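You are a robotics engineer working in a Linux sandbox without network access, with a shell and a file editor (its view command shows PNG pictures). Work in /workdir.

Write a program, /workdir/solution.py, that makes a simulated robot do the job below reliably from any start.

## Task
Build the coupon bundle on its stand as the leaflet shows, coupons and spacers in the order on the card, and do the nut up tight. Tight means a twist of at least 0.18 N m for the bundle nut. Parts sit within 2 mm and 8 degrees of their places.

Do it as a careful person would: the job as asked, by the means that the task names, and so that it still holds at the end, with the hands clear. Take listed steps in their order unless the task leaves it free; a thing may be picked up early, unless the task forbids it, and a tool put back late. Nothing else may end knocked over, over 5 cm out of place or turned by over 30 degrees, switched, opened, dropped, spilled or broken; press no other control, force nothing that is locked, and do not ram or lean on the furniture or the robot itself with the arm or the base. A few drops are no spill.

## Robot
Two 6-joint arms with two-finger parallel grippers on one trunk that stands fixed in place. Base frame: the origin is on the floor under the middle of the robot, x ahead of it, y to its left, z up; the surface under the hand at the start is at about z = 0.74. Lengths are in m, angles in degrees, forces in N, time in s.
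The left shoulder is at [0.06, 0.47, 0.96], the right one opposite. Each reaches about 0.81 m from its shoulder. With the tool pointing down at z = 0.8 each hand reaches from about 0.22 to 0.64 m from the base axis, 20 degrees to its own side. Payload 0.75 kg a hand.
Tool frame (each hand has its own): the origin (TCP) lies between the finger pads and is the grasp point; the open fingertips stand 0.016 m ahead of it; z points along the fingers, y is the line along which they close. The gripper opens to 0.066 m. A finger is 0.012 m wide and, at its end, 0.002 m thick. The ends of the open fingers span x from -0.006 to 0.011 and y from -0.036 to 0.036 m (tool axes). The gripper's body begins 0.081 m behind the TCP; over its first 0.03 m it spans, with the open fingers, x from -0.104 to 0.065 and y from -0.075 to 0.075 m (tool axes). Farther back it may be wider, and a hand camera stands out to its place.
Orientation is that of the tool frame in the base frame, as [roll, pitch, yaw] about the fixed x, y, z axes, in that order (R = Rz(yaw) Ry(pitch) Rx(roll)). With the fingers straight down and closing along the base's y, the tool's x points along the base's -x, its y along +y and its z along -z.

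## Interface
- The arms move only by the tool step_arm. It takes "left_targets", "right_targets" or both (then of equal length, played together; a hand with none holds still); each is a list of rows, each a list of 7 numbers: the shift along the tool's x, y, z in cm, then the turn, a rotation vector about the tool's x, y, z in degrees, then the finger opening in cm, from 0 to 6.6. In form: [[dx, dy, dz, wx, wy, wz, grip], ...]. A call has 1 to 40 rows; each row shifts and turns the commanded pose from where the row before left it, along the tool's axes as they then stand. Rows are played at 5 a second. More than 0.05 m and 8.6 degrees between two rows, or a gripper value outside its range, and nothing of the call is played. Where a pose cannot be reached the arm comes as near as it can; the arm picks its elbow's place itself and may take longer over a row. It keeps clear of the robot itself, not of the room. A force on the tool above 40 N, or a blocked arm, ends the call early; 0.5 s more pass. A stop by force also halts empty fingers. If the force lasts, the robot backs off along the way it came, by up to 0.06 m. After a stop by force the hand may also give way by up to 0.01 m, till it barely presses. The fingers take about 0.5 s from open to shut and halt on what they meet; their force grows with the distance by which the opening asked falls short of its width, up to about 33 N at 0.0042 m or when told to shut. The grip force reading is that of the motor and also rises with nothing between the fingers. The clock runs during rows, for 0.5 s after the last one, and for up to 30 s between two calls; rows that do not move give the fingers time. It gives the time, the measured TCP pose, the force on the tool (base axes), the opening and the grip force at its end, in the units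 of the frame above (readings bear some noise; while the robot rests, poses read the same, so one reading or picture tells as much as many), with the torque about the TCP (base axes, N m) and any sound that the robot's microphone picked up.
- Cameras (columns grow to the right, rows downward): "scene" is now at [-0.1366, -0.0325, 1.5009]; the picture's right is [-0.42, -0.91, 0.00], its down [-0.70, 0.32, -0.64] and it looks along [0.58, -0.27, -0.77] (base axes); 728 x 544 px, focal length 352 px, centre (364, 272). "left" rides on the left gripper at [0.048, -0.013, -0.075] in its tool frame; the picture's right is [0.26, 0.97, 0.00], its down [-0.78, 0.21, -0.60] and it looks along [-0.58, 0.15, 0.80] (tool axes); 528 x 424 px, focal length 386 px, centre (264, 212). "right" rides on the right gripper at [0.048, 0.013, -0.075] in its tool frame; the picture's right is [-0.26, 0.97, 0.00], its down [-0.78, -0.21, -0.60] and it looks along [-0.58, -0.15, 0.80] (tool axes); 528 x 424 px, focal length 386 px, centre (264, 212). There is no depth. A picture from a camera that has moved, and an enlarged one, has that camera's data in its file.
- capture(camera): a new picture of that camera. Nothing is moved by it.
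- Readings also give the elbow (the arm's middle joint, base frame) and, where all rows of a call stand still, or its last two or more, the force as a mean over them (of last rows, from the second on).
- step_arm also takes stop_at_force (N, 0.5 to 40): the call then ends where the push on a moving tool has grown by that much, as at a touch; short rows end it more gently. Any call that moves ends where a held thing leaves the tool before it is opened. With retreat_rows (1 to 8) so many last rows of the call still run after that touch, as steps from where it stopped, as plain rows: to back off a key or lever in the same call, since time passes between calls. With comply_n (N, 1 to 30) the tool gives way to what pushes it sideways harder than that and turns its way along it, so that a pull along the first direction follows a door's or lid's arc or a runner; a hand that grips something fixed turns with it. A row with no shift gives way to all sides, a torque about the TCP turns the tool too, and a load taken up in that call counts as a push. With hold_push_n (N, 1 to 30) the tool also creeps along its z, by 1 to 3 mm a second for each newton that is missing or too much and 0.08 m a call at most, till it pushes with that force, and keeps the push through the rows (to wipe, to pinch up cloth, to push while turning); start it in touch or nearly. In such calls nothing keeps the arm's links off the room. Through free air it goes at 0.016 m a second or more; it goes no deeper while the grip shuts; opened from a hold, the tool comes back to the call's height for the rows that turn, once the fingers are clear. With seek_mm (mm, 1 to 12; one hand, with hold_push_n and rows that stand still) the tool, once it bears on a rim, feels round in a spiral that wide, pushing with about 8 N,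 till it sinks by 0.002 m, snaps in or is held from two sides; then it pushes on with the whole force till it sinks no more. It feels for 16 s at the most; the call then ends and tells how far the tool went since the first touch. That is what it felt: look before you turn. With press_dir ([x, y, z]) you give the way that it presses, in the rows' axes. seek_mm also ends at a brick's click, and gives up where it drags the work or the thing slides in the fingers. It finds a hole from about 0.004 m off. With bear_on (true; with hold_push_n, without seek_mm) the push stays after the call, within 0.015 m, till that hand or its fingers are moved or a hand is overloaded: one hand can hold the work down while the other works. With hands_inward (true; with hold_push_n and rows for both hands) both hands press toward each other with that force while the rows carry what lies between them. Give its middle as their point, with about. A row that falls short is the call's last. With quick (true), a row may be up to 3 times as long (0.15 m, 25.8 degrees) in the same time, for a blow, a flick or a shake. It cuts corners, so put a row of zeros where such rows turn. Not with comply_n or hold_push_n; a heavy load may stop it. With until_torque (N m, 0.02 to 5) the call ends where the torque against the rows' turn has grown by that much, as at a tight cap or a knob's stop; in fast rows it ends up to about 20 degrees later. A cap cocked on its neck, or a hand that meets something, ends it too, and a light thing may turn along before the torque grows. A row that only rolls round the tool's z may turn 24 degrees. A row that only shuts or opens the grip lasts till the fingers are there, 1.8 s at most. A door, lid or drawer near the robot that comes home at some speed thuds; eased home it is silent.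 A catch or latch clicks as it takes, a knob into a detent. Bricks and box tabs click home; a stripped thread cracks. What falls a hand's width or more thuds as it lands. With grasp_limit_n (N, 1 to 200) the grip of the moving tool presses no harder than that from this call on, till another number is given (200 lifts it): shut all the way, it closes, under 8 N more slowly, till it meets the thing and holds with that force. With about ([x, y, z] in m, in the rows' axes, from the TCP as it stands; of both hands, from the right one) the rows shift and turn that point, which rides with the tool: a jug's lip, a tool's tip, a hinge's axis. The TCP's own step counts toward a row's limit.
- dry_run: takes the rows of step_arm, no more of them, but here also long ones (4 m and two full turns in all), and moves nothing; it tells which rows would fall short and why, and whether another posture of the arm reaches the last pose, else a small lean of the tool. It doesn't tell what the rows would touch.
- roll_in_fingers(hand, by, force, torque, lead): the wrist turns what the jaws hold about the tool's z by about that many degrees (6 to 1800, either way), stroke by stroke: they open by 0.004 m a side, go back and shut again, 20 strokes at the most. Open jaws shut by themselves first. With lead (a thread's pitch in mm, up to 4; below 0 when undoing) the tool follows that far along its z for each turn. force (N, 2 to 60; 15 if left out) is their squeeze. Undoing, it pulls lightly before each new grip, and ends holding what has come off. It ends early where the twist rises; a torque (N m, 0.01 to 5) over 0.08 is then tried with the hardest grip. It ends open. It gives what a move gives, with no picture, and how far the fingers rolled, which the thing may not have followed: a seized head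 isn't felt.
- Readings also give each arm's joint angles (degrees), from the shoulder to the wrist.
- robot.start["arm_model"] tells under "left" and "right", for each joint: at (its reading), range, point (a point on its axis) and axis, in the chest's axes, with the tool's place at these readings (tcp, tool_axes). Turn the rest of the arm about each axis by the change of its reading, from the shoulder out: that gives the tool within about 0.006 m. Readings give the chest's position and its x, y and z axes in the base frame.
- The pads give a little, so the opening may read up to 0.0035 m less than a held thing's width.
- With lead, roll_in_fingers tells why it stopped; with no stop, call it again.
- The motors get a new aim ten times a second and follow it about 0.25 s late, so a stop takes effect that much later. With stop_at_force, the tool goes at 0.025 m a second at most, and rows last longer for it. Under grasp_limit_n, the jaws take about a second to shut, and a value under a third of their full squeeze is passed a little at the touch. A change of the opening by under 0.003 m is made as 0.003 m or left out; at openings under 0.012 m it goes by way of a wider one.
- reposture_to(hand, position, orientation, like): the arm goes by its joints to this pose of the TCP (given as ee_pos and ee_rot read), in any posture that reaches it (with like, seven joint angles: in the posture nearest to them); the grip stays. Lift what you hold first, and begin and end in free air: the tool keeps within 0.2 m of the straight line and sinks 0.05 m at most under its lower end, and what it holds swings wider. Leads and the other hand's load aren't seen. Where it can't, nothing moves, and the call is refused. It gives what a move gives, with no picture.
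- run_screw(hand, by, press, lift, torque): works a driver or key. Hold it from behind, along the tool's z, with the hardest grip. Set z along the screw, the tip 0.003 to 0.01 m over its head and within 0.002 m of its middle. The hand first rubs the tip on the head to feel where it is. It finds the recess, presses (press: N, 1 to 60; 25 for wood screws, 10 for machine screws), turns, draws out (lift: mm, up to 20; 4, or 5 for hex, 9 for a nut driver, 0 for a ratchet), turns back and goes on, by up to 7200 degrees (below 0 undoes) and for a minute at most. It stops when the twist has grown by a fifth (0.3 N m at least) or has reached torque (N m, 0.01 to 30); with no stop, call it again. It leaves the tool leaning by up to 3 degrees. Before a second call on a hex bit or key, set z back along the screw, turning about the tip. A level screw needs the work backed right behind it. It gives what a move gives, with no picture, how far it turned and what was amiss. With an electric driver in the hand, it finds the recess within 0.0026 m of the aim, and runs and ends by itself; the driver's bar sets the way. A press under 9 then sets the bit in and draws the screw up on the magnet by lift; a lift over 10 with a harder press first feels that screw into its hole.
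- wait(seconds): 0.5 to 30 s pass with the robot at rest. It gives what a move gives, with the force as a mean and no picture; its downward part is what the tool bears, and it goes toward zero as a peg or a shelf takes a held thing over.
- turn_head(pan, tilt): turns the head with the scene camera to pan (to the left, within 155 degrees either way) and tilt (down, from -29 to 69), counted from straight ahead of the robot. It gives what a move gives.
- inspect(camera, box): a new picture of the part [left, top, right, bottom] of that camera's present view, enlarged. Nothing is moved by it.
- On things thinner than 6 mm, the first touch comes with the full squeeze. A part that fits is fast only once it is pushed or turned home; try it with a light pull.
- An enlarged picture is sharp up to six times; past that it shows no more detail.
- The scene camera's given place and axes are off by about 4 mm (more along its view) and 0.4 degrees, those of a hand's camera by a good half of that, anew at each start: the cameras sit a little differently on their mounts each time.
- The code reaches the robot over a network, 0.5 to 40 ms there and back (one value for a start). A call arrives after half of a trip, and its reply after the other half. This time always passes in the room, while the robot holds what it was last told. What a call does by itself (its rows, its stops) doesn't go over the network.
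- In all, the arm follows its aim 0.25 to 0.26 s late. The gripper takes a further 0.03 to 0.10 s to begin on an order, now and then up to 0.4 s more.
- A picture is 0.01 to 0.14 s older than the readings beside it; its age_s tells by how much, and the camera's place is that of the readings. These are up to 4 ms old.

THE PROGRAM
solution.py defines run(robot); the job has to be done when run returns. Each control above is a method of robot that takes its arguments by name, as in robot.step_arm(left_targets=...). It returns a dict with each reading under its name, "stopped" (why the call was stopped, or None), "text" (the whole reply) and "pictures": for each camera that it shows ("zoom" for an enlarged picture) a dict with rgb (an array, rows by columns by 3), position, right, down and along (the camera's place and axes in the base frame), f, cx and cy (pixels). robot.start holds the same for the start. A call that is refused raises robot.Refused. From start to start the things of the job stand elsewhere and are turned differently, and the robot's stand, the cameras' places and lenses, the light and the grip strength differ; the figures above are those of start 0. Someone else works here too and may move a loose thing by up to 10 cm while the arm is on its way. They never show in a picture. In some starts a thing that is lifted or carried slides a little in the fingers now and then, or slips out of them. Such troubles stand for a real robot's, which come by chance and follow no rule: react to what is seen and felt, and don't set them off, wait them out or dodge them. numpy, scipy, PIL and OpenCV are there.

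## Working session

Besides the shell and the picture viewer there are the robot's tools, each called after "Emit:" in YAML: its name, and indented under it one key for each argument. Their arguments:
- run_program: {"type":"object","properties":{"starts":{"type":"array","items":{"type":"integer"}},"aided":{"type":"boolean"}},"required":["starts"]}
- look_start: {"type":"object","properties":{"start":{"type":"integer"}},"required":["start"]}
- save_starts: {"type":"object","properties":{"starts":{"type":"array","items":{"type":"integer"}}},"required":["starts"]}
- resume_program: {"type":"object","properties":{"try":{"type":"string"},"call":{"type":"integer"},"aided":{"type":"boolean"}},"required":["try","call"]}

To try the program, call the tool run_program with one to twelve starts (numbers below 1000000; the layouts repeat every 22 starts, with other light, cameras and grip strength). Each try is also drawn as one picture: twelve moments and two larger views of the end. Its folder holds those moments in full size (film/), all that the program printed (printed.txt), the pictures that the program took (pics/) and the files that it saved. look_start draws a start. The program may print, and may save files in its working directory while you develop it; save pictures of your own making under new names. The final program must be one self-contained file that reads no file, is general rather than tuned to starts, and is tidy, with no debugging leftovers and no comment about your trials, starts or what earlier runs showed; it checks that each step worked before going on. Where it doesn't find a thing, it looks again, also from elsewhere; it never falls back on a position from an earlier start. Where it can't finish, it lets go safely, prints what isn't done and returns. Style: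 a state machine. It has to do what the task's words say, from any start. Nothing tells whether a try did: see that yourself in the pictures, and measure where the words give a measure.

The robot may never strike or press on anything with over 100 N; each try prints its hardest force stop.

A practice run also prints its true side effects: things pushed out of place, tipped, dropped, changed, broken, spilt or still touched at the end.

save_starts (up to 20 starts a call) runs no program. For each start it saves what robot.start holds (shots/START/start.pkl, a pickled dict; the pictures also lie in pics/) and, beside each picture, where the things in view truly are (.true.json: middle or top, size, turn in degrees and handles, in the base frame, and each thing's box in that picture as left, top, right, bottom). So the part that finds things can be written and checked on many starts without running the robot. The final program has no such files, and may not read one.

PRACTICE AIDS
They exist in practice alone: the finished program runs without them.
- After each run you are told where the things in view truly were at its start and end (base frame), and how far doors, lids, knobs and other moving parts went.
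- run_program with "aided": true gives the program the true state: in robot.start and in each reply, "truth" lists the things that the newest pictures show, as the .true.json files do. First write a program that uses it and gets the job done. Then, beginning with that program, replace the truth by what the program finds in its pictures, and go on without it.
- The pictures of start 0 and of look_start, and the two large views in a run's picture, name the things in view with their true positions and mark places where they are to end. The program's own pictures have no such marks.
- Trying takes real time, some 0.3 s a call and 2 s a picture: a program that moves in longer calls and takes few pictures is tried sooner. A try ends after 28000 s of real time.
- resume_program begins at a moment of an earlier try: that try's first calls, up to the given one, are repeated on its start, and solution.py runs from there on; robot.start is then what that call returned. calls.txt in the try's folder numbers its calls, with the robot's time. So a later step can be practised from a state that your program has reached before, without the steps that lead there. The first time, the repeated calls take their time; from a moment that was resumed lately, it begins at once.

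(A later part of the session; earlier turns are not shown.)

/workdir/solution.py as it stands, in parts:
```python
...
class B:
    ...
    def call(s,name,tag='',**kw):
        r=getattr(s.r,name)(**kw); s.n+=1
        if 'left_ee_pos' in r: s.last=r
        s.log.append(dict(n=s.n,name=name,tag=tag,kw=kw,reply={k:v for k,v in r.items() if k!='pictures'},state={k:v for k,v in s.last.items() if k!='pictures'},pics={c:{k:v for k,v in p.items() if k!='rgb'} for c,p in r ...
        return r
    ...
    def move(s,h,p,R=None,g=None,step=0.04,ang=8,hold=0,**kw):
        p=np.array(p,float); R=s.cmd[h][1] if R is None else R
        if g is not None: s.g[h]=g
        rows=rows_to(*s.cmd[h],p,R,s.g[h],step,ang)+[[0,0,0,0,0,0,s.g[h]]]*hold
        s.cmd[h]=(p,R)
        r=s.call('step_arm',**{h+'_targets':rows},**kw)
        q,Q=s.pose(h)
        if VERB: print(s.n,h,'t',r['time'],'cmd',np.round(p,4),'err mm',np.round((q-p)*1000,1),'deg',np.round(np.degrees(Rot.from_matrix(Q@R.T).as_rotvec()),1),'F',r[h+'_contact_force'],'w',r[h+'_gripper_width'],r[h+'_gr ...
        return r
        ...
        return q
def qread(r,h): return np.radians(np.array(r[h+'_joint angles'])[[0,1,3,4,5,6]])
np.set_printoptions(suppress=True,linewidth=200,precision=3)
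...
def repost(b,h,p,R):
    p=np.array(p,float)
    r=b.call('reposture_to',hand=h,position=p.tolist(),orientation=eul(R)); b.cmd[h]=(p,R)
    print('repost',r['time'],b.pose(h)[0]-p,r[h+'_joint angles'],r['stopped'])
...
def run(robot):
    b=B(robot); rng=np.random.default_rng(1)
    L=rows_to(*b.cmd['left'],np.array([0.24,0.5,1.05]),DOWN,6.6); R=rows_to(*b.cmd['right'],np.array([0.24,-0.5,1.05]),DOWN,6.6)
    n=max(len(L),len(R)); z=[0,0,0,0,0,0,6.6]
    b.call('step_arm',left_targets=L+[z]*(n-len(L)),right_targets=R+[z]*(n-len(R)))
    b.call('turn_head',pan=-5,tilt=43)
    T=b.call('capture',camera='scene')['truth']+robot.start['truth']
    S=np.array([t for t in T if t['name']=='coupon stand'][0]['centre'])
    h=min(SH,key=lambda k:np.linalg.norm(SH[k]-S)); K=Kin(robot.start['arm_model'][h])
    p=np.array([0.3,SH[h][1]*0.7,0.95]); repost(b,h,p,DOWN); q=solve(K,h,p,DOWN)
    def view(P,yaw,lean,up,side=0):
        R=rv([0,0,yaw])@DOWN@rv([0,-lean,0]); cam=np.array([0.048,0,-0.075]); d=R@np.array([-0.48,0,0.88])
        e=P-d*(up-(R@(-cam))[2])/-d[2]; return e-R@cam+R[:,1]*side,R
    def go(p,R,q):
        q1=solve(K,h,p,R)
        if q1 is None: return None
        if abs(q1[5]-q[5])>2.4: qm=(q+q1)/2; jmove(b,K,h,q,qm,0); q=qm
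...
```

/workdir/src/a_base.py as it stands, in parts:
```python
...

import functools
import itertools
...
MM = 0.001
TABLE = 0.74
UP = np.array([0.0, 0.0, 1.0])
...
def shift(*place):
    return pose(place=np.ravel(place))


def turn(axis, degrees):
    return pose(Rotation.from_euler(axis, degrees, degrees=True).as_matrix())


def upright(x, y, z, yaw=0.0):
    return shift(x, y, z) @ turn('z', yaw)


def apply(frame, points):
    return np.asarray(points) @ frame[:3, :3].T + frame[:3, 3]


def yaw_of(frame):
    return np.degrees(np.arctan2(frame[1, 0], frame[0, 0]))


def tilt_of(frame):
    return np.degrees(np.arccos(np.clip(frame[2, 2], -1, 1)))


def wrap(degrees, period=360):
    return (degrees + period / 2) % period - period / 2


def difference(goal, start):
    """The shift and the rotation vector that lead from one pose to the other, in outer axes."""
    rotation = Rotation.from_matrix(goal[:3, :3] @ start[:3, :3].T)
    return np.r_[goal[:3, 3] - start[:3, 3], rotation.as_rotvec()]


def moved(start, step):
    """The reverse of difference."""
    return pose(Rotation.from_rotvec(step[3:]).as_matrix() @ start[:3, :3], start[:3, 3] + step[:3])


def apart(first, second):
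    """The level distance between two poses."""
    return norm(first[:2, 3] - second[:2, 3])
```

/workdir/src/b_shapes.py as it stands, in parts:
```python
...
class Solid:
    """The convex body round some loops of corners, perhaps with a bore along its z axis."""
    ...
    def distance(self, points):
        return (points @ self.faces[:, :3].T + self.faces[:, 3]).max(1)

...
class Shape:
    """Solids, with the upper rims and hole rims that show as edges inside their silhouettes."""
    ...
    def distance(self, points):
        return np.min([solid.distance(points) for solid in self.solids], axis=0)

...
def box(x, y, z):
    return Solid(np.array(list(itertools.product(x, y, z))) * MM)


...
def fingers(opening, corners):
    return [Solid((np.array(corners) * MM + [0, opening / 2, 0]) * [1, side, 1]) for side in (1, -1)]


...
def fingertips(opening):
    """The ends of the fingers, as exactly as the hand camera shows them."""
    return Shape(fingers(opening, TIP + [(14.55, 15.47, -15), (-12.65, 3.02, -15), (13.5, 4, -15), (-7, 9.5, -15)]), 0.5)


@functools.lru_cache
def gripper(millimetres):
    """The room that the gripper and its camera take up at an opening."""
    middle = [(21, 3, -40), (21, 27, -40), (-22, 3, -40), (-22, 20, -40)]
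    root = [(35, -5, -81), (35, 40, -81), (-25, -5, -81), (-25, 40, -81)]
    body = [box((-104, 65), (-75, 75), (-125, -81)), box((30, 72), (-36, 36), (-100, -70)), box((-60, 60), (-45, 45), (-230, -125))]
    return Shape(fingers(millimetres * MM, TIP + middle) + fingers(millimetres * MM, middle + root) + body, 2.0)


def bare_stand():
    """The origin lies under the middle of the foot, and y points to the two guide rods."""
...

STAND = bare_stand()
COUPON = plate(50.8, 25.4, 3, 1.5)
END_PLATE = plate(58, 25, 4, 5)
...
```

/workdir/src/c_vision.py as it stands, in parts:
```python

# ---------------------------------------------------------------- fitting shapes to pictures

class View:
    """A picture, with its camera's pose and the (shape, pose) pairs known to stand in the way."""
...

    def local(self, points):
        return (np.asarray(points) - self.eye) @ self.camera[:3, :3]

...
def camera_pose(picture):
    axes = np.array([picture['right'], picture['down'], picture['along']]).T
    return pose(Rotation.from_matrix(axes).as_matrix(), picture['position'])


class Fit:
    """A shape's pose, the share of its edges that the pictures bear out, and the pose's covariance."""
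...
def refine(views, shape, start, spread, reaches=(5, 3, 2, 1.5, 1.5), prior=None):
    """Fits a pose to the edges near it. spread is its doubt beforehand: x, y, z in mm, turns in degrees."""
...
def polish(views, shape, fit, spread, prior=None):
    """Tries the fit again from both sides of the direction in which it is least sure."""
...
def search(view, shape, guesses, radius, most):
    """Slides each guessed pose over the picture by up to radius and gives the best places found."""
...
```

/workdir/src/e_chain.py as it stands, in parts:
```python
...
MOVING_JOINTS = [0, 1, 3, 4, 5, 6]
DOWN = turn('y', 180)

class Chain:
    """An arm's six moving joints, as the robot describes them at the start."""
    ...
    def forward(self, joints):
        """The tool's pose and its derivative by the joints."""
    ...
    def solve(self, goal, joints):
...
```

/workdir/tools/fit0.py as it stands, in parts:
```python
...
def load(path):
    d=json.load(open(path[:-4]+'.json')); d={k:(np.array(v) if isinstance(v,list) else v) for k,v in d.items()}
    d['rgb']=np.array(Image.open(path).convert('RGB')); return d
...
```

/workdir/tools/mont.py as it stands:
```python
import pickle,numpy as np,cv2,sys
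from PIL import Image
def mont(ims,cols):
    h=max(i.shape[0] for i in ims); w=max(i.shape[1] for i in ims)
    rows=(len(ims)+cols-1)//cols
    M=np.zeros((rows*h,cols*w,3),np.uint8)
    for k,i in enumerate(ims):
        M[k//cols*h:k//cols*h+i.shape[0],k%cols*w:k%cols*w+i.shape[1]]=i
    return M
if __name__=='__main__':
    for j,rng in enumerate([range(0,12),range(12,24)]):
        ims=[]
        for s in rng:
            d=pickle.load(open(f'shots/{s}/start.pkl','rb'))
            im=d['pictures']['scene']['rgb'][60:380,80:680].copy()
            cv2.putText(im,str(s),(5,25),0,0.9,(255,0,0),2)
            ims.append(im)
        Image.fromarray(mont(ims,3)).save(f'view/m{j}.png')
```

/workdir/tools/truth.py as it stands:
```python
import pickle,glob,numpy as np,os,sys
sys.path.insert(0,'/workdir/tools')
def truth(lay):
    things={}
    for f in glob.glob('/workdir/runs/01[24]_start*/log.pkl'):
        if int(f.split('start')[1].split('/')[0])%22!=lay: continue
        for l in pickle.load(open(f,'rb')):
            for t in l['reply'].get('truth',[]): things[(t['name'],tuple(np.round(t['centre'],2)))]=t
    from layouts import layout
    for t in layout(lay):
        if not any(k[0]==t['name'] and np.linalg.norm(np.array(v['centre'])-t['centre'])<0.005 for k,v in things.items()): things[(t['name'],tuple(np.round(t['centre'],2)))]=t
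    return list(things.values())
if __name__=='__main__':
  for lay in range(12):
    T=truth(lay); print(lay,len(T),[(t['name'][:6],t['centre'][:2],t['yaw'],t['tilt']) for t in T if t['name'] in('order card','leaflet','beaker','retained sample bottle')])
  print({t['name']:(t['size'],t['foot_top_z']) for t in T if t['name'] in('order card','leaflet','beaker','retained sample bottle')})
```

```bash
cd /workdir; cat >> src/b_shapes.py <<'E'
BOARD = Shape([box((-90, 90), (-50, 50), (0, 6))], 4.0)
RACK = Shape([box((-92, 92), (-76, 76), (0, 6))], 4.0)
PLINTH = Shape([box((-100, 178), (-600, 600), (0, 96))], 4.0)


@functools.lru_cache
def loaded_stand(parts):
    """The stand with these shapes stacked on it."""
    solids, rims, height = list(STAND.solids), list(STAND.rims), FOOT
    for part in parts:
        solids += [Solid(solid.corners + height * UP) for solid in part.solids]
        rims += [rim + height * UP for rim in part.rims]
        height += part.height
    return Shape(solids, 1.5, rims, STAND.holes)


def clearance(shape, frame, obstacles):
    """The least distance, up to 5 cm, from a shape to some (shape, pose) pairs."""
    least = 0.05
    for other, place in obstacles:
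        for first, second, between in ((shape, other, inv(frame) @ place), (other, shape, inv(place) @ frame)):
            points = apply(between, second.skeleton)
            points = points[((points > first.corners.min(0) - least) & (points < first.corners.max(0) + least)).all(1)]
            if len(points):
                least = min(least, first.distance(points).min())
    return least
E
python3 - <<'E'
s=open('/workdir/src/b_shapes.py').read()
s=s.replace("STAND = bare_stand()\n","STAND, FOOT = bare_stand(), 16 * MM\n")
s=s.replace("@functools.lru_cache\n","@functools.lru_cache(None)\n")
open('/workdir/src/b_shapes.py','w').write(s)
s=open('/workdir/src/c_vision.py').read()
s+='''

def locate(view, shape, guesses, radius, spread, most=3):
    """The best fit within radius of any of the guessed poses."""
    fits = [refine([view], shape, frame, spread, (12, 8, 5, 3, 2, 1.5)) for frame in search(view, shape, guesses, radius, most)]
    best = max(fits, key=lambda fit: fit.score, default=Fit(guesses[0]))
    return polish([view], shape, best, spread) if best.count else best


def window(view, points):
    """The box in a view's picture, of the picture's own proportions, that holds these points."""
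    pixels = view.pixels(points).clip(0, view.size)
    half = view.size / 2 * np.clip((np.ptp(pixels, axis=0) / view.size).max(), 1 / 6, 1)
    middle = ((pixels.min(0) + pixels.max(0)) / 2).clip(half, view.size - half)
    return [int(round(value)) for value in np.r_[middle - half, middle + half]]


def surroundings(shape, frame, margin):
    """Points that enclose a shape with a margin."""
    return (apply(frame, shape.corners)[:, None] + margin * np.vstack([np.eye(3), -np.eye(3)])).reshape(-1, 3)
'''
open('/workdir/src/c_vision.py','w').write(s)
E
cat > src/f_arm.py <<'E'


class Setback(Exception):
    """A step did not work out."""


class Link:
    """The robot's controls, with the latest readings kept."""

    def __init__(self, robot):
        self.robot, self.readings = robot, robot.start

    def call(self, control, **arguments):
        try:
            reply = getattr(self.robot, control)(**arguments)
        except self.robot.Refused as refusal:
            raise Setback(f'{control} was refused: {refusal}') from refusal
        if 'left_ee_pos' in reply:
            self.readings = reply
        return reply

    def picture(self, camera, part=None):
        if part is None:
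            return self.call('capture', camera=camera)['pictures'][camera]
        return self.call('inspect', camera=camera, box=part)['pictures']['zoom']


class Lead:
    """How far each soft joint has to be aimed past its goal: a sag and a friction, learnt while moving."""

    def __init__(self):
        self.terms = np.radians([[0, 0.25], [-2.15, 1.45], [-2.15, 1.5], [0, 0.15], [0, 0.12], [0, 0.33]])
        self.covariance = np.array([np.diag(np.radians([s, s]) ** 2) for s in (0.1, 0.3, 0.4, 0.05, 0.05, 0.1)])
        self.sense = np.zeros(6)
        self.weights = np.zeros((6, 2))

    def advance(self, step, levers):
        self.sense = np.clip(self.sense + step / np.radians(0.04), -1, 1)
        self.weights = levers[:, None] * np.c_[np.ones(6), self.sense]
        return (self.terms * self.weights).sum(1)

    def learn(self, shortfall, travelled):
        drift = np.radians(0.03 + 0.15 * min(travelled, 1)) * np.array([0.5, 2.5, 3, 0.5, 0.5, 0.5])
        for joint in np.nonzero(np.abs(self.sense) == 1)[0]:
            weights, covariance = self.weights[joint], self.covariance[joint] + np.diag([1, 0.3]) * drift[joint] ** 2
            noise = np.radians([0.08, 0.08, 0.15, 0.2, 0.2, 0.2][joint])
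            gain = covariance @ weights / (weights @ covariance @ weights + noise ** 2)
            self.terms[joint] += gain * np.clip(shortfall[joint], -0.012, 0.012)
            self.covariance[joint] = covariance - np.outer(gain, weights @ covariance)
        self.terms[:, 1] = self.terms[:, 1].clip(0, None)


class Arm:
    """One arm with its gripper and camera. Poses are true ones, corrected for the joints' offsets."""

    def __init__(self, link, side):
        start = link.readings
        self.link, self.side = link, side
        self.chain = Chain(start['arm_model'][side], np.array(start['chest position']))
        self.offsets, self.lead = np.zeros(6), Lead()
        self.mount = inv(self.read_pose) @ camera_pose(start['pictures'][side])
        self.lens = View(start['pictures'][side], self.mount)
        self.command, self.in_step = self.read_pose, False
        self.opening = WIDE
        self.sightings = []
        self.rest = shift(0.24, np.sign(self.chain.shoulder[1]) * 0.5, 1.05) @ DOWN

    def reading(self, name):
        return self.link.readings[f'{self.side}_{name}']

    @property
    def read_pose(self):
        return pose(Rotation.from_euler('xyz', self.reading('ee_rot'), degrees=True).as_matrix(), self.reading('ee_pos'))

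    @property
    def joints(self):
        return self.chain.solve(self.read_pose, np.radians(self.reading('joint angles'))[MOVING_JOINTS]) + self.offsets

    @property
    def pose(self):
        return self.chain.forward(self.joints)[0]

    @property
    def width(self):
        return self.reading('gripper_width')

    def posture(self, goal):
        return self.chain.posture(goal)

    # ------------------------------------------------ moving

    def levers(self, joints):
        """The load on each joint: the hand's level distance for shoulder and elbow, else one."""
        frame, slopes = self.chain.forward(joints)
        heights = (slopes[:3].T + np.cross(slopes[3:].T, frame[:3, :3] @ (0.6 * self.chain.wrist)))[:, 2]
        return np.r_[1, np.abs(heights[1:3]), 1, 1, 1]

    def rows_to(self, aim):
        step = difference(aim, self.command)
        count = int(max(norm(step[:3]) / 0.048, norm(step[3:]) / np.radians(8.4))) + 1
        rows = []
        for _ in range(count):
            shifted, turned = (step / count).reshape(2, 3) @ self.command[:3, :3]
            rows.append([*(100 * shifted), *np.degrees(turned), 100 * self.opening])
            self.command = moved(self.command, step / count)
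        return rows

    def play(self, rows):
        for first in range(0, len(rows), 40):
            reply = self.link.call('step_arm', **{f'{self.side}_targets': np.array(rows[first:first + 40]).tolist()})
            if reply['stopped']:
                self.lose_step()
                raise Setback(f'the {self.side} arm stopped: {reply["stopped"]}')

    def still(self, count):
        return [[0, 0, 0, 0, 0, 0, 100 * self.opening]] * count

    def lose_step(self):
        """Notes that the commanded pose is now known only roughly."""
        joints = self.joints
        self.command = self.chain.forward(joints - self.offsets + self.lead.advance(0, self.levers(joints)))[0]
        self.in_step = False

    def regain_step(self):
        """Sets the commanded pose anew. The hand has to be in free air."""
        if not self.in_step:
            angles = Rotation.from_matrix(self.command[:3, :3]).as_euler('xyz', degrees=True)
            self.link.call('reposture_to', hand=self.side, position=self.command[:3, 3].tolist(), orientation=angles.tolist(),
                           like=list(self.reading('joint angles')))
            self.in_step = True

    def follow(self, frames, free=True):
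        """Goes through these poses, one a row. Only moves in free air teach about the joints."""
        start = joints = self.joints
        rows = []
        for frame in frames:
            before, joints = joints, self.chain.solve(frame, joints)
            lead = self.lead.advance(joints - before, self.levers(joints))
            rows += self.rows_to(self.chain.forward(joints - self.offsets + lead)[0])
        self.play(rows + self.still(1))
        if free:
            self.lead.learn(joints - self.joints, np.abs(joints - start).max())

    def trace(self, corners, speed, free=True):
        """Goes through some poses from the present one, with a soft start and end."""
        corners = [self.pose] + list(corners)
        steps = [difference(after, before) for before, after in zip(corners, corners[1:])]
        ends = np.cumsum([0] + [max(norm(step[:3]) / speed, norm(step[3:]) / np.radians(36), 1e-6) for step in steps])
        ramp = min(3, int(ends[-1] * 5) + 1)
        paces = np.convolve(np.ones(int(ends[-1] * 5) + 1), np.ones(ramp))
        at = np.interp(np.cumsum(paces) / paces.sum() * ends[-1], ends, np.arange(len(ends)))
        legs = np.minimum(at.astype(int), len(steps) - 1)
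        self.follow([moved(corners[leg], steps[leg] * (share - leg)) for leg, share in zip(legs, at)], free)

    def line(self, goal, speed=0.08, free=True):
        self.trace([goal], speed, free)

    def settle(self, goal, tolerance, point=(0, 0, 0), tries=5):
        """Corrects the hand till a point that rides with it is within a (level, upright) tolerance."""
        for attempt in itertools.count():
            error = apply(goal, point) - apply(self.pose, point)
            done = norm(error[:2]) < tolerance[0] and abs(error[2]) < tolerance[1]
            if done or attempt == tries:
                return done
            self.line(goal)

    def travel(self, goal, obstacles, load=None, speed=0.2):
        """Goes to a pose over whatever is in the way, with the held (shape, pose in the tool) if any."""
        self.regain_step()
        start, first, last = self.pose, self.joints, self.posture(goal)
        if last is None:
            raise Setback(f'a pose is out of the {self.side} arm\'s reach')
        bodies = [(gripper(round(self.width / MM)), np.eye(4))] + ([load] if load else [])
        shares = np.linspace(0, 1, int(max(apart(goal, start) / 0.03, np.abs(last - first).max() / 0.2)) + 2)
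        frames = []
        for share in shares:
            rotation = self.chain.forward(first + share * (last - first))[0][:3, :3]
            frame = pose(rotation, start[:3, 3] + share * (goal - start)[:3, 3])
            while frame[2, 3] < 1.05 and min(clearance(shape, frame @ held, obstacles) for shape, held in bodies) < 0.02:
                frame = shift(0, 0, 0.01) @ frame
            frames.append(frame)
        heights = np.array([frame[2, 3] for frame in frames])
        for before, after in itertools.combinations(range(len(frames)), 2):
            heights[before:after + 1] = np.maximum(heights[before:after + 1], np.linspace(heights[before], heights[after], after + 1 - before))
        frames = [self.within_reach(shift(0, 0, z - frame[2, 3]) @ frame) for frame, z in zip(frames, heights)]
        self.trace(frames + [goal], speed)

    def within_reach(self, frame):
        outward = apply(frame, self.chain.wrist) - self.chain.shoulder
        return shift(-outward * max(1 - 0.592 / norm(outward), 0)) @ frame

    def set_fingers(self, opening):
        self.opening = float(np.clip(opening, 0, WIDE))
        self.play(self.still(2))

    # ------------------------------------------------ looking

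    def look(self, points=None, blockers=(), gap=None):
        """A view from the hand's camera, enlarged to the given points if any."""
        tool = self.pose
        part = None if points is None else window(self.lens, apply(inv(tool), points))
        hand = Shape(gripper(round((gap or self.width) / MM)).solids[:2], 2.0)
        return View(self.link.picture(self.side, part), tool @ self.mount, [(hand, tool), *blockers])

    def calibrate_camera(self):
        """Finds the camera's true place on the gripper from the fingertips that it sees."""
        view, shape = View(self.link.picture(self.side), self.mount), fingertips(self.width)
        guesses = [shift(-view.eye / norm(view.eye) * depth * MM) for depth in range(-9, 12, 3)]
        fit = locate(view, shape, guesses, 0.008, (6, 6, 8, 0.3, 0.3, 0.3), 5)
        if fit.score > 0.62:
            self.mount = inv(fit.pose) @ self.mount
            self.lens.camera, self.lens.eye = self.mount, self.mount[:3, 3]
        return fit.score > 0.62

    def calibrate_joints(self, places):
        """Finds the offsets with which all sightings show the stand upright and still at each of its places."""
        def poses(values):
            return [moved(place, np.array([x, y, 0, 0, 0, yaw])) for place, (x, y, yaw) in zip(places, values[6:].reshape(-1, 3))]

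        def misfits(values):
            stands, middle = poses(values), shift(0, 0, 0.06)
            errors = [difference(self.chain.forward(joints + values[:6])[0] @ seen @ middle, stands[place] @ middle)
                      for joints, seen, place in self.sightings]
            doubts = np.r_[np.radians([0.6, 0.5, 1.0, 2.0, 3.0, 3.0]), np.tile([0.008, 0.008, 0.1], len(places))]
            return np.r_[np.ravel(errors / np.repeat([0.7 * MM, np.radians(0.35)], 3)), values / doubts]

        values = least_squares(misfits, np.r_[self.offsets, np.zeros(3 * len(places))], loss='soft_l1', f_scale=2, x_scale=0.01).x
        self.offsets = values[:6]
        return poses(values)[-1]
E
sed -i "s/^DOWN = turn('y', 180)/DOWN = turn('y', 180)\nWIDE = 0.066/" src/e_chain.py
cat > tools/build.py <<'E'
import sys,glob
src=''.join(open(f).read() for f in sorted(glob.glob('/workdir/src/[a-y]_*.py')))
for extra in sys.argv[1:]: src+='\n\n'+open(f'/workdir/tools/{extra}.py').read()
compile(src,'solution.py','exec'); open('/workdir/solution.py','w').write(src); print(len(src.splitlines()),'lines')
E
python3 - <<'E'
import sys; sys.path.insert(0,'/workdir/tools')
from truth import truth
for t in truth(1): print({k:v for k,v in t.items() if k!='box'})
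E
```

```text
{'name': 'coupon stand', 'centre': [0.59, -0.106, 0.798], 'size': [0.084, 0.056, 0.116], 'yaw': -104.0, 'tilt': 0, 'foot_top_z': [0.74, 0.856]}
{'name': 'end plate', 'centre': [0.493, 0.016, 0.756], 'size': [0.058, 0.025, 0.004], 'yaw': -6.0, 'tilt': 0, 'foot_top_z': [0.754, 0.758]}
{'name': 'plastic spacer', 'centre': [0.577, -0.252, 0.744], 'size': [0.015, 0.015, 0.008], 'yaw': 101.0, 'tilt': 0, 'foot_top_z': [0.74, 0.748]}
{'name': 'copper coupon', 'centre': [0.417, 0.067, 0.756], 'size': [0.051, 0.025, 0.003], 'yaw': -5.0, 'tilt': 0, 'foot_top_z': [0.754, 0.757]}
{'name': 'brass spacer', 'centre': [0.598, -0.32, 0.744], 'size': [0.015, 0.015, 0.008], 'yaw': -115.0, 'tilt': 0, 'foot_top_z': [0.74, 0.748]}
{'name': 'bronze coupon', 'centre': [0.504, 0.148, 0.756], 'size': [0.051, 0.025, 0.003], 'yaw': -3.0, 'tilt': 0, 'foot_top_z': [0.754, 0.757]}
{'name': 'brass spacer', 'centre': [0.616, -0.237, 0.744], 'size': [0.015, 0.015, 0.008], 'yaw': 175.0, 'tilt': 0, 'foot_top_z': [0.74, 0.748]}
{'name': 'brass coupon', 'centre': [0.42, 0.111, 0.756], 'size': [0.051, 0.025, 0.003], 'yaw': -6.0, 'tilt': 0, 'foot_top_z': [0.754, 0.757]}
{'name': 'plastic spacer', 'centre': [0.681, -0.29, 0.744], 'size': [0.015, 0.015, 0.008], 'yaw': 143.0, 'tilt': 0, 'foot_top_z': [0.74, 0.748]}
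{'name': 'blued steel coupon', 'centre': [0.496, 0.06, 0.756], 'size': [0.051, 0.025, 0.003], 'yaw': -4.0, 'tilt': 0, 'foot_top_z': [0.754, 0.757]}
{'name': 'cast iron coupon', 'centre': [0.413, 0.023, 0.756], 'size': [0.051, 0.025, 0.003], 'yaw': -7.0, 'tilt': 0, 'foot_top_z': [0.754, 0.757]}
{'name': 'steel spacer', 'centre': [0.437, -0.302, 0.747], 'size': [0.015, 0.015, 0.008], 'yaw': 125.0, 'tilt': 40, 'foot_top_z': [0.738, 0.757]}
{'name': 'aluminium coupon', 'centre': [0.5, 0.104, 0.756], 'size': [0.051, 0.025, 0.003], 'yaw': -5.0, 'tilt': 0, 'foot_top_z': [0.754, 0.757]}
{'name': 'plastic spacer', 'centre': [0.432, -0.201, 0.744], 'size': [0.015, 0.015, 0.008], 'yaw': -50.0, 'tilt': 0, 'foot_top_z': [0.74, 0.748]}
{'name': 'end plate', 'centre': [0.424, 0.154, 0.756], 'size': [0.058, 0.025, 0.004], 'yaw': -4.0, 'tilt': 0, 'foot_top_z': [0.754, 0.758]}
{'name': 'bundle nut', 'centre': [0.468, -0.101, 0.747], 'size': [0.026, 0.026, 0.014], 'yaw': 121.0, 'tilt': 0, 'foot_top_z': [0.74, 0.754]}
{'name': 'steel spacer', 'centre': [0.624, -0.534, 0.744], 'size': [0.015, 0.015, 0.008], 'yaw': -24.0, 'tilt': 0, 'foot_top_z': [0.74, 0.748]}
```

```bash
cd /workdir; cat > src/g_plan.py <<'E'


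# ---------------------------------------------------------------- things and grasps

class Thing:
    """A loose part, named by its colour and kind."""

    def __init__(self, name, shape, frame):
        self.name, self.shape, self.pose = name, shape, frame

    @property
    def round(self):
        return self.shape in (SPACER, NUT)

    @property
    def span(self):
        """The width between the jaws."""
        return 2 * self.shape.corners[:, 0].max()


class Layout:
    """Where the things on the table are."""

    def __init__(self, stand, parts, trays, back):
        self.stand, self.parts, self.trays, self.stack = stand, parts, trays, []
        self.back = (Shape([box((0, 100), (-700, 700), (0, 300))], 4.0), shift(back, 0, TABLE))

    @property
    def bundle(self):
        return loaded_stand(tuple(part.shape for part in self.stack))

    @property
    def stack_height(self):
        return FOOT + sum(part.shape.height for part in self.stack)

    def obstacles(self, but=None):
        """All that rises above the table and the trays."""
        things = [(part.shape, part.pose) for part in self.parts if part is not but]
        return things + [(PLINTH, shift(0, 0, TABLE))] + ([] if but is STAND else [(self.bundle, self.stand)])

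    def has_room(self, tool, opening, margin, but):
        """Whether the gripper keeps a margin from all but one thing. It may come right down on table and trays."""
        hand = gripper(round(opening / MM))
        return (apply(tool, hand.corners)[:, 2].min() > TABLE - 0.1 * MM
                and clearance(hand, shift(0, 0, margin) @ tool, self.trays) > margin - 0.1 * MM
                and clearance(hand, tool, self.obstacles(but) + [self.back]) > margin)


class Grasp:
    """A way to hold a thing: which of its like poses is gripped, and the tool's pose on that."""

    def __init__(self, arm, twin, grip, opening, cost):
        self.arm, self.twin, self.grip, self.opening, self.cost = arm, twin, grip, opening, cost

    def tool(self, frame):
        return frame @ self.twin @ self.grip

    def outlook(self, frame):
        """The pose from which the thing is looked at before it is taken."""
        return self.tool(frame) @ shift(0.015, 0, -0.055)


def grip_pose(lean, low):
    """The tool on a thing at the origin, closing along x and leaning toward -y, with its lowest corner at a height."""
    sine = np.sin(np.radians(lean))
    height = low + (5 - 3.6 * abs(sine)) * abs(sine) * MM
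    return shift(0, 0, height) @ turn('z', 90) @ DOWN @ turn('y', -lean) @ shift(-(3.4 + 3.6 * sine) * MM, 0, -16 * MM)


def strain(arm, frames):
    """How awkward some poses are for an arm. It is infinite if one is out of reach."""
    worst = 0.0
    for frame in frames:
        joints = arm.posture(frame)
        if joints is None:
            return np.inf
        stretch = norm(apply(frame, arm.chain.wrist) - arm.chain.shoulder)
        worst = max(worst, 0.3 * joints[5] ** 2 + 0.5 * joints[3] ** 2 + 50 * max(stretch - 0.56, 0))
    return worst


def first_with_room(grasps, layout, frame, but):
    grasps = sorted((grasp for grasp in grasps if grasp.cost < np.inf), key=lambda grasp: grasp.cost)
    for margin in (10 * MM, 4 * MM):
        for grasp in grasps:
            if all(layout.has_room(tool, opening, margin, but)
                   for tool, opening in ((grasp.tool(frame), grasp.opening), (grasp.outlook(frame), WIDE))):
                return grasp
    return None


def threading_grasp(arms, layout, part):
    """A grasp with which one arm can take a part and put it on the stud, or None."""
    if part.shape is NUT:
        grips = [(shift(0, 0, 4 * MM) @ turn('z', 90) @ DOWN @ shift(0, 0, -16 * MM), 0)]
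    elif part.shape is SPACER:
        grips = [(grip_pose(lean, MM), lean / 12) for lean in (14, 20, 27, 34, 41)]
    else:
        low = max(-3 * MM, TABLE + 0.3 * MM - part.pose[2, 3])
        grips = [(grip_pose(lean, low), abs(lean - 10) / 12) for lean in (-10, 0, 10, 20, 30, 40)]
    grasps = []
    for arm, (grip, cost) in itertools.product(arms, grips):
        cost += strain(arm, [layout.stand @ shift(0, 0, z) @ grip for z in (0.16, 0.06)])
        for yaw in range(0, 360, 15 if part.round else 180) if cost < np.inf else ():
            grasp = Grasp(arm, turn('z', yaw), grip, min(part.span + 14 * MM, WIDE), cost)
            grasp.cost += strain(arm, [grasp.tool(part.pose), grasp.outlook(part.pose)])
            grasps.append(grasp)
    return first_with_room(grasps, layout, part.pose, part)


def carrying_grasp(arms, layout, spot):
    """A grasp on the stud with which one arm can carry the stand to a spot, or None."""
    grasps = []
    for arm, lean, yaw in itertools.product(arms, (0, 12, 24, 34, 42), range(0, 360, 15)):
        grasp = Grasp(arm, turn('z', yaw), grip_pose(lean, 0.103), 26 * MM, lean / 12)
        grasp.cost += strain(arm, [grasp.tool(layout.stand), grasp.outlook(layout.stand)])
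        if grasp.cost < np.inf:
            grasp.cost += strain(arm, [grasp.tool(spot), grasp.outlook(spot)])
            grasps.append(grasp)
    grasps = [grasp for grasp in grasps if grasp.cost < np.inf and layout.has_room(grasp.tool(spot), WIDE, 0.02, STAND)]
    return first_with_room(grasps, layout, layout.stand, STAND)


def work_spots(layout):
    """Free places for the stand between the two arms, the roomiest first."""
    things = layout.trays + [(part.shape, part.pose) for part in layout.parts]
    rated = []
    for x, y in itertools.product((0.27, 0.29, 0.31, 0.33), np.arange(-0.09, 0.091, 0.03)):
        spot = upright(x, y, TABLE, -90)
        nearest = min(apart(part.pose, spot) for part in layout.parts)
        if clearance(STAND, spot, things) > 0.02:
            rated.append((min(nearest, 0.15) - 0.3 * abs(y) - 0.3 * abs(x - 0.31), spot))
    return [spot for _, spot in sorted(rated, key=lambda entry: -entry[0])]


def viewpoint(target, yaw, lean, height):
    """The tool's pose at a height above a point that lies in the middle of its camera's view."""
    rotation = turn('z', yaw) @ DOWN @ turn('y', -lean)
    ray, camera = apply(rotation, (-0.48, 0, 0.88)), apply(rotation, (0.048, 0, -0.075))
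    return shift(target + ray * (height + camera[2]) / ray[2] - camera) @ rotation
E
cat > src/h_job.py <<'E'


# ---------------------------------------------------------------- the job

GOOD = 0.55
LOOSE = (10, 10, 10, 3, 3, 5)


class Job:
    """A state machine: each state is a method that returns the next one."""

    def __init__(self, robot):
        self.link = Link(robot)
        self.arms = [Arm(self.link, side) for side in ('left', 'right')]
        self.layout = self.order = None
        self.places = []
        self.part = self.grasp = self.held = None

    def run(self):
        state = self.prepare
        while state:
            self.note(state.__name__)
            state = state()

    def note(self, *words):
        print(f'{self.link.readings["time"]:6.1f}', *words)

    # ------------------------------------------------ helpers

    def park(self, arm):
        if apart(arm.pose, arm.rest) > 0.05:
            arm.travel(arm.rest, self.layout.obstacles() if self.layout else [], speed=0.22)

    def take_turn(self, arm):
        """Gets the other arm out of the way."""
        for other in self.arms:
            if other is not arm:
                self.park(other)

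    def find_stand(self, arm, doubt, blockers=(), gap=None):
        """Fits the stand in a new picture, allowing for a doubt of some millimetres in its place."""
        shape, guess = self.layout.bundle, self.layout.stand
        view = arm.look(surroundings(shape, guess, doubt * MM), blockers, gap)
        tilts = (-doubt / 7, 0, doubt / 7) if doubt > 8 else (0,)
        guesses = [guess @ shift(0, 0, z * MM) @ turn('xyz', (a, b, c)) for a, b, c, z in itertools.product(tilts, repeat=4)]
        fit = locate(view, shape, guesses, doubt * MM, LOOSE, 5 if doubt > 8 else 2)
        self.note('stand', round(fit.score, 2), difference(fit.pose, guess) * np.repeat([1000, 57.3], 3))
        return fit

    def sight_stand(self, arm, count):
        """Looks at the stand from several sides, which also shows how the arm's joints are off."""
        outward = self.layout.stand[:3, 3] - arm.chain.shoulder
        bearing, seen = np.degrees(np.arctan2(outward[1], outward[0])), 0
        for yaw, lean in ((0, 10), (65, 10), (110, 0), (-65, 10), (0, 30), (-110, 0), (30, 22), (-30, 22), (0, 20), (20, 36), (-20, 36)):
            goal = viewpoint(self.layout.stand[:3, 3] + 0.06 * UP, bearing + yaw, lean, 0.11)
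            if seen == count or arm.posture(goal) is None or not self.layout.has_room(goal, WIDE, 0.025, None):
                continue
            arm.travel(goal, self.layout.obstacles())
            known = [place for _, _, place in arm.sightings]
            fit = self.find_stand(arm, 8 if known.count(len(self.places) - 1) > 1 else 16 if known else 28)
            if fit.score > GOOD:
                arm.sightings.append((arm.joints - arm.offsets, inv(arm.pose) @ fit.pose, len(self.places) - 1))
                self.layout.stand = arm.calibrate_joints(self.places)
                self.note('offsets', np.degrees(arm.offsets))
                seen += 1
        if seen < 2:
            raise Setback('the stand is not where it was seen')

    def find_held(self):
        """Measures how the part lies in the fingers."""
        arm, shape = self.grasp.arm, self.part.shape
        view = arm.look(surroundings(shape, arm.pose @ self.held, 6 * MM), gap=self.part.span).within(arm.pose)
        fit = locate(view, shape, [self.held], 5 * MM, (3, 0.4, 3, 1.5, 4, 1.5))
        self.note('held', round(fit.score, 2), difference(fit.pose, self.held) * np.repeat([1000, 57.3], 3), arm.width)
        if fit.score < 0.45:
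            raise Setback(f'the {self.part.name} is not seen in the fingers')
        self.held = fit.pose

    def above(self, height):
        """The tool's pose that holds the part on the stud's axis at a height over the stand's underside."""
        return self.layout.stand @ shift(0, 0, height) @ inv(self.held)

    # ------------------------------------------------ states

    def prepare(self):
        for arm in self.arms:
            self.note(arm.side, arm.calibrate_camera(), arm.mount[:3, 3] * 1000)
            self.park(arm)
        return self.survey

    def fetch_stand(self):
        layout = self.layout
        for spot in work_spots(layout):
            grasp = carrying_grasp(self.arms, layout, spot)
            if grasp:
                break
        else:
            raise Setback('there is no way to bring the stand between the arms')
        arm = grasp.arm
        self.note(arm.side, 'to', spot[:2, 3], 'cost', grasp.cost)
        self.places.append(layout.stand)
        self.sight_stand(arm, 3)
        arm.travel(grasp.outlook(layout.stand), layout.obstacles())
        arm.set_fingers(grasp.opening)
        tool = grasp.tool(layout.stand)
        arm.line(tool @ shift(0, 0, -0.02))
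        arm.line(tool)
        arm.settle(tool, (1.5 * MM, 2 * MM))
        arm.set_fingers(0)
        self.note('stud', arm.width)
        if not 2 * MM < arm.width < 8 * MM:
            raise Setback('the stud was missed')
        unloaded, held = arm.lead.terms.copy(), inv(arm.pose) @ layout.stand
        lifted = arm.within_reach(shift(0, 0, 0.03) @ arm.pose)
        self.note('lift', arm.settle(lifted, (8 * MM, 5 * MM), tries=6), np.degrees(arm.lead.terms).T)
        things = layout.obstacles(STAND) + layout.trays
        arm.travel(shift(0, 0, 0.025) @ spot @ inv(held), things, (STAND, held), 0.1)
        arm.line(spot @ inv(held), 0.04)
        arm.lead.terms = unloaded
        arm.line(spot @ inv(held), 0.02, free=False)
        self.note('down', difference(arm.pose, spot @ inv(held)) * np.repeat([1000, 57.3], 3))
        arm.set_fingers(grasp.opening)
        layout.stand = spot
        self.places.append(spot)
        arm.line(shift(0, 0, 0.04) @ arm.pose)
        arm.set_fingers(WIDE)
        self.sight_stand(arm, 4)
        other = self.arms[self.arms[0] is arm]
        self.take_turn(other)
        self.sight_stand(other, 5)
        return self.choose

    def choose(self):
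        layout = self.layout
        name = self.order[len(layout.stack)]
        for part in layout.parts:
            grasp = threading_grasp(self.arms, layout, part) if part.name == name else None
            if grasp:
                self.part, self.grasp = part, grasp
                self.note(name, grasp.arm.side, part.pose[:3, 3], 'lean', round(tilt_of(grasp.grip @ DOWN)), 'cost', round(grasp.cost, 1))
                return self.pick
        raise Setback(f'no grasp for the {name}')

    def pick(self):
        part, grasp, arm = self.part, self.grasp, self.grasp.arm
        self.take_turn(arm)
        arm.travel(grasp.outlook(part.pose), self.layout.obstacles())
        view = arm.look(surroundings(part.shape, part.pose, 14 * MM))
        fit = locate(view, part.shape, [part.pose], 14 * MM, (10, 10, 5, 1.5, 1.5, 5))
        self.note('part', round(fit.score, 2), difference(fit.pose, part.pose) * np.repeat([1000, 57.3], 3))
        if fit.score < GOOD:
            raise Setback(f'the {part.name} is not where it was seen')
        part.pose = fit.pose if tilt_of(fit.pose) > 6 else upright(*fit.pose[:3, 3], yaw_of(fit.pose))
        tool = grasp.tool(part.pose)
        arm.opening = grasp.opening
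        arm.line(shift(0, 0, 0.016) @ tool)
        arm.settle(shift(0, 0, 0.016) @ tool, (1.5 * MM, 4 * MM))
        arm.line(tool, 0.04)
        arm.settle(tool, (1.8 * MM, 1.0 * MM), tries=2)
        self.note('at part', difference(arm.pose, tool) * np.repeat([1000, 57.3], 3))
        arm.set_fingers(part.span - 8 * MM)
        if abs(arm.width - part.span + 1.5 * MM) > 3 * MM:
            raise Setback(f'the {part.name} was missed')
        self.held = inv(arm.pose) @ part.pose @ grasp.twin
        self.held[1, 3] = 0
        self.layout.parts.remove(part)
        arm.line(arm.within_reach(shift(0, 0, 0.04) @ arm.pose))
        self.find_held()
        return self.align

    def align(self):
        arm, layout = self.grasp.arm, self.layout
        arm.travel(self.above(STAND.height + 0.04), layout.obstacles(), (self.part.shape, self.held))
        self.find_held()
        fit = self.find_stand(arm, 8, [(self.part.shape, arm.pose @ self.held)], self.part.span)
        if fit.score < 0.45:
            raise Setback('the stand is not where it was seen')
        top = apply(fit.pose, STAND.height * UP)
        layout.stand = upright(*(top - STAND.height * UP), yaw_of(fit.pose))
        return self.thread

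    def thread(self):
        arm, layout, point = self.grasp.arm, self.layout, self.held[:3, 3]
        height = lambda: apply(inv(layout.stand) @ arm.pose, point) * 1000
        for attempt in range(3):
            arm.line(self.above(STAND.height + 10 * MM), 0.05)
            self.note('near', height())
            arm.line(self.above(STAND.height + 4 * MM), 0.03)
            self.note('hover', height())
            for _ in range(5):
                if arm.settle(self.above(STAND.height + 4 * MM), (0.8 * MM, 2 * MM), point, 1):
                    break
                self.note('  fix', height())
            self.note('set', height())
            arm.line(self.above(STAND.height - 7 * MM), 0.02, free=False)
            self.note('in', height())
            if height()[2] < 1000 * STAND.height - 3.5:
                break
        else:
            raise Setback(f'the {self.part.name} does not go on the stud')
        opening = min(self.part.span + 7 * MM, WIDE)
        lowest = STAND.height - 0.02
        while lowest > layout.stack_height + 3 * MM and clearance(gripper(round(opening / MM)), self.above(lowest - 2 * MM), layout.obstacles()) > 2 * MM:
            lowest -= 2 * MM
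        lowest = max(lowest, layout.stack_height + 2 * MM)
        arm.line(self.above(max(lowest, STAND.height - 0.022)), 0.025, free=False)
        self.note('past', height())
        arm.line(self.above(lowest), 0.04, free=False)
        self.note('low', height(), lowest * 1000, layout.stack_height * 1000)
        arm.set_fingers(opening)
        arm.line(self.above(STAND.height + 0.04), 0.07)
        arm.set_fingers(WIDE)
        return self.check

    def check(self):
        arm, layout, part = self.grasp.arm, self.layout, self.part
        height = layout.stack_height
        layout.stack.append(part)
        fit = self.find_stand(arm, 8)
        seat = fit.pose @ shift(0, 0, height)
        view = arm.look(surroundings(part.shape, seat, 8 * MM), [(Shape(STAND.solids[1:], 2), fit.pose)])
        found = locate(view, part.shape, [seat], 3 * MM, (1, 1, 3, 2, 2, 3))
        self.note('seat', round(found.score, 2), difference(found.pose, seat) * np.repeat([1000, 57.3], 3))
        return self.choose if len(layout.stack) < len(self.order) else None


def run(robot):
    Job(robot).run()
E
python3 - <<'E'
s=open('/workdir/src/c_vision.py').read()
s=s.replace('''    def local(self, points):''','''    def within(self, frame):
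        """The same view in the axes of another frame."""
        view, back = copy.copy(self), inv(frame)
        view.camera, view.eye = back @ self.camera, apply(back, self.eye)
        view.blockers = [(shape, back @ place) for shape, place in self.blockers]
        return view

    def local(self, points):''')
open('/workdir/src/c_vision.py','w').write(s)
s=open('/workdir/src/a_base.py').read()
s=s.replace('import functools','import copy\nimport functools')
open('/workdir/src/a_base.py','w').write(s)
E
cat > tools/aided.py <<'E'
import pickle, traceback, time
np.set_printoptions(suppress=True, linewidth=200, precision=2)
ORDER = ['end plate','plastic spacer','copper coupon','brass spacer','bronze coupon','brass spacer','brass coupon','plastic spacer','blued steel coupon','steel spacer','cast iron coupon','steel spacer','aluminium coupon','plastic spacer','end plate']
def layout_from(T):
    parts=[]; trays=[]; stand=None
    for t in T:
        n=t['name']; sh=SPACER if n.endswith(' spacer') else COUPON if n.endswith('coupon') else END_PLATE if n=='end plate' else NUT if n=='bundle nut' else None
        if sh: parts.append(Thing(n,sh,upright(*t['centre'],t['yaw'])@shift(0,0,-sh.height/2)))
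        elif n=='coupon stand': stand=upright(*t['centre'][:2],TABLE,t['yaw'])
        elif n=='spacer board': trays.append((BOARD,upright(*t['centre'][:2],TABLE,t['yaw'])))
    pl=[p for p in parts if not p.round]
    if pl: trays.append((RACK,upright(*np.mean([p.pose[:2,3] for p in pl],0),TABLE,90+np.mean([wrap(yaw_of(p.pose),180) for p in pl]))))
    return Layout(stand,parts,trays,max(0.745,max(p.pose[0,3] for p in parts)+0.055))
def aided_survey(self):
    self.link.call('turn_head',pan=-5,tilt=43)
    T={}; v=View(self.link.picture('scene'))
    for x,y in itertools.product((0.36,0.63),(0.15,-0.15,-0.5)):
        for t in self.link.call('inspect',camera='scene',box=window(v,np.array([[x,y-.22,.75],[x,y+.22,.75]])))['truth']: T[(t['name'],*np.round(t['centre'],2))]=t
    self.layout=layout_from(T.values()); self.order=ORDER[:COUNT]
    self.note(len(self.layout.parts),'parts')
    return self.fetch_stand
aided_survey.__name__='survey'
Job.survey=aided_survey
COUNT=4
E
cat > tools/record.py <<'E'
import pickle, traceback, time
np.set_printoptions(suppress=True, linewidth=200, precision=2)
class Recorder:
    def __init__(s, robot): s.r=robot; s.start=robot.start; s.Refused=robot.Refused; s.log=[]
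    def __getattr__(s, name):
        def call(**kw):
            try: r=getattr(s.r,name)(**kw)
            except s.r.Refused as e:
                s.log.append((name,kw,str(e))); raise
            s.log.append((name,kw,{**r,'pictures':{c:{k:v for k,v in p.items() if k!='rgb'} for c,p in r.get('pictures',{}).items()}})); return r
        return call
def run(robot):
    rec=Recorder(robot); t0=time.process_time(); t1=time.time()
    try: Job(rec).run()
    except Exception: print(traceback.format_exc()[-1500:])
    print('cpu',round(time.process_time()-t0),'wall',round(time.time()-t1),'calls',len(rec.log))
    pickle.dump((rec.start,rec.log),open('rec.pkl','wb'))
E
cat > tools/t_plan.py <<'E'
exec(open('/workdir/tools/dev.py').read()); exec(open('/workdir/tools/aided.py').read())
from truth import truth
class R: pass
for lay in range(22):
    r=R(); r.start=pickle.load(open(f'/workdir/shots/{lay}/start.pkl','rb')); job=Job(r); L=layout_from(truth(lay)); t0=time.time()
    for spot in work_spots(L):
        g=carrying_grasp(job.arms,L,spot)
        if g: break
    out=[]
    L.stand=spot
    for p in L.parts:
        k=threading_grasp(job.arms,L,p); out.append(p.name[:3]+p.name.split()[-1][0]+':'+(k.arm.side[0]+'%d'%round(tilt_of(k.grip@DOWN)) if k else 'NONE'))
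    print(lay,spot[:2,3],g and (g.arm.side[0],round(tilt_of(g.grip@DOWN))),' '.join(sorted(out,key=lambda s:s[3])),round(time.time()-t0))
E
python3 tools/t_plan.py
```

```text
0 [0.27 0.  ] ('r', 12) copc:l10 broc:NONE brac:l10 bluc:r40 casc:r10 aluc:NONE bunn:r0 endp:r20 endp:l10 plas:r14 bras:r14 bras:r14 stes:r14 plas:r14 plas:r14 stes:r14 3
1 [0.27 0.  ] ('r', 24) copc:l10 broc:l10 brac:l10 bluc:l10 casc:l10 aluc:l10 bunn:r0 endp:r30 endp:l10 plas:r14 bras:r14 bras:r14 plas:r34 stes:r14 plas:r14 stes:r14 2
2 [0.29 0.  ] ('r', 0) copc:r10 broc:l40 brac:l10 bluc:r40 casc:r10 aluc:NONE bunn:NONE endp:r20 endp:l10 plas:r14 bras:r14 plas:r14 stes:r14 stes:r34 plas:r14 bras:r14 2
3 [0.27 0.03] ('l', 0) copc:l10 broc:l10 brac:l10 bluc:l10 casc:l10 aluc:l10 bunn:NONE endp:l20 endp:l10 plas:r14 bras:NONE bras:l14 plas:r14 stes:l14 stes:r14 plas:NONE 2
4 [0.31 0.  ] ('l', 34) copc:l10 broc:l10 brac:l10 bluc:l10 casc:l10 aluc:l10 bunn:r0 endp:l30 endp:l10 plas:r14 bras:r14 bras:r14 plas:r14 stes:r27 stes:r14 plas:l14 2
5 [0.31 0.  ] ('l', 0) copc:l10 broc:l10 brac:l10 bluc:l10 casc:l10 aluc:l10 bunn:NONE endp:l10 endp:l10 bras:l14 plas:r14 stes:r14 stes:r14 plas:NONE plas:l14 bras:l34 2
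6 [0.27 0.  ] ('r', 0) copc:l10 broc:l10 brac:l10 bluc:l20 casc:r10 aluc:l10 bunn:r0 endp:l30 endp:l10 bras:r14 bras:r14 plas:r14 stes:r14 plas:r14 stes:r14 plas:r34 2
7 [0.31 0.  ] ('l', 0) copc:l10 broc:l10 brac:l10 bluc:l10 casc:l10 aluc:l10 bunn:r0 endp:l20 endp:l10 plas:r14 bras:r14 bras:l14 plas:l34 stes:r14 stes:r34 plas:l14 2
8 [0.29 0.09] ('l', 24) copc:l10 broc:l10 brac:l10 bluc:l10 casc:l10 aluc:l10 bunn:NONE endp:l10 endp:l10 plas:l14 bras:l14 plas:r34 stes:r34 bras:l14 plas:l34 stes:r34 2
9 [0.27 0.06] ('r', 24) copc:l10 broc:l10 brac:l10 bluc:l10 casc:l10 aluc:l10 endp:l20 endp:l10 plas:r14 bras:r14 bras:r14 plas:r14 stes:r14 stes:r14 plas:l14 2
10 [0.31 0.  ] ('r', 12) copc:l10 broc:l10 brac:l10 bluc:l20 casc:l10 aluc:l10 bunn:r0 endp:NONE endp:l10 plas:NONE bras:r14 stes:r14 stes:r27 bras:r14 plas:r27 plas:r14 2
11 [0.27 0.09] ('r', 12) copc:l10 broc:l10 brac:l10 bluc:l10 casc:l10 aluc:l10 bunn:NONE endp:l10 endp:l10 plas:l27 bras:l20 plas:l27 stes:l14 stes:r27 plas:NONE bras:l14 2
12 [0.27 0.  ] ('r', 24) copc:l10 broc:l10 brac:l10 bluc:l20 casc:l10 aluc:l10 endp:r40 endp:l10 plas:r14 bras:NONE bras:r14 plas:r14 stes:r14 stes:r20 plas:r14 2
13 [0.31 0.  ] ('r', 0) copc:l10 broc:l10 brac:l10 bluc:l10 casc:l10 aluc:l10 bunn:r0 endp:l10 endp:l10 plas:r27 bras:l14 bras:r14 stes:l41 stes:r14 plas:r14 2
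14 [ 0.31 -0.06] ('r', 34) copc:l20 broc:l20 brac:l20 bluc:l20 casc:r20 aluc:l20 endp:l20 endp:l20 plas:r14 bras:r20 bras:r14 plas:r14 stes:l27 stes:r14 plas:NONE 1
15 [0.27 0.09] ('l', 24) copc:l10 broc:l10 brac:l10 bluc:l10 casc:l10 aluc:l10 bunn:NONE endp:l10 endp:l10 plas:l14 bras:r27 stes:r27 stes:r27 plas:l34 1
16 [0.31 0.  ] ('r', 0) copc:l10 broc:l10 brac:l10 bluc:l10 casc:l10 aluc:l10 endp:l20 endp:l10 plas:r14 bras:r20 bras:r14 plas:r14 stes:r20 stes:r14 plas:NONE 2
17 [ 0.27 -0.09] ('r', 34) copc:l30 broc:l30 brac:l30 bluc:l30 casc:l30 aluc:l30 endp:l30 endp:l30 plas:r14 bras:NONE bras:r14 plas:r14 stes:r14 stes:r20 plas:r14 2
18 [0.27 0.  ] ('r', 0) copc:l10 broc:l10 brac:l10 bluc:l40 casc:r10 aluc:l20 bunn:r0 endp:r30 endp:l10 plas:r34 bras:r14 bras:r20 plas:r14 stes:r14 plas:r14 2
19 [0.29 0.  ] ('l', 34) copc:l10 broc:l10 brac:l10 bluc:l20 casc:l10 aluc:l10 bunn:NONE endp:l30 endp:l10 plas:r14 bras:r14 plas:r14 stes:NONE stes:r27 plas:r14 2
20 [0.27 0.  ] ('r', 0) copc:l10 broc:l10 brac:l10 bluc:r30 casc:r10 aluc:l30 bunn:r0 endp:r20 endp:l10 bras:r14 bras:r14 plas:r14 stes:r27 stes:r20 plas:r20 2
21 [0.27 0.09] ('l', 24) copc:l10 broc:l10 brac:l10 bluc:l10 casc:l10 aluc:l10 bunn:NONE endp:l10 endp:l10 plas:l14 bras:l14 bras:r27 plas:r27 stes:r27 plas:r27 2
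```

```bash
cd /workdir; python3 tools/build.py aided record
```

```text
1123 lines
```

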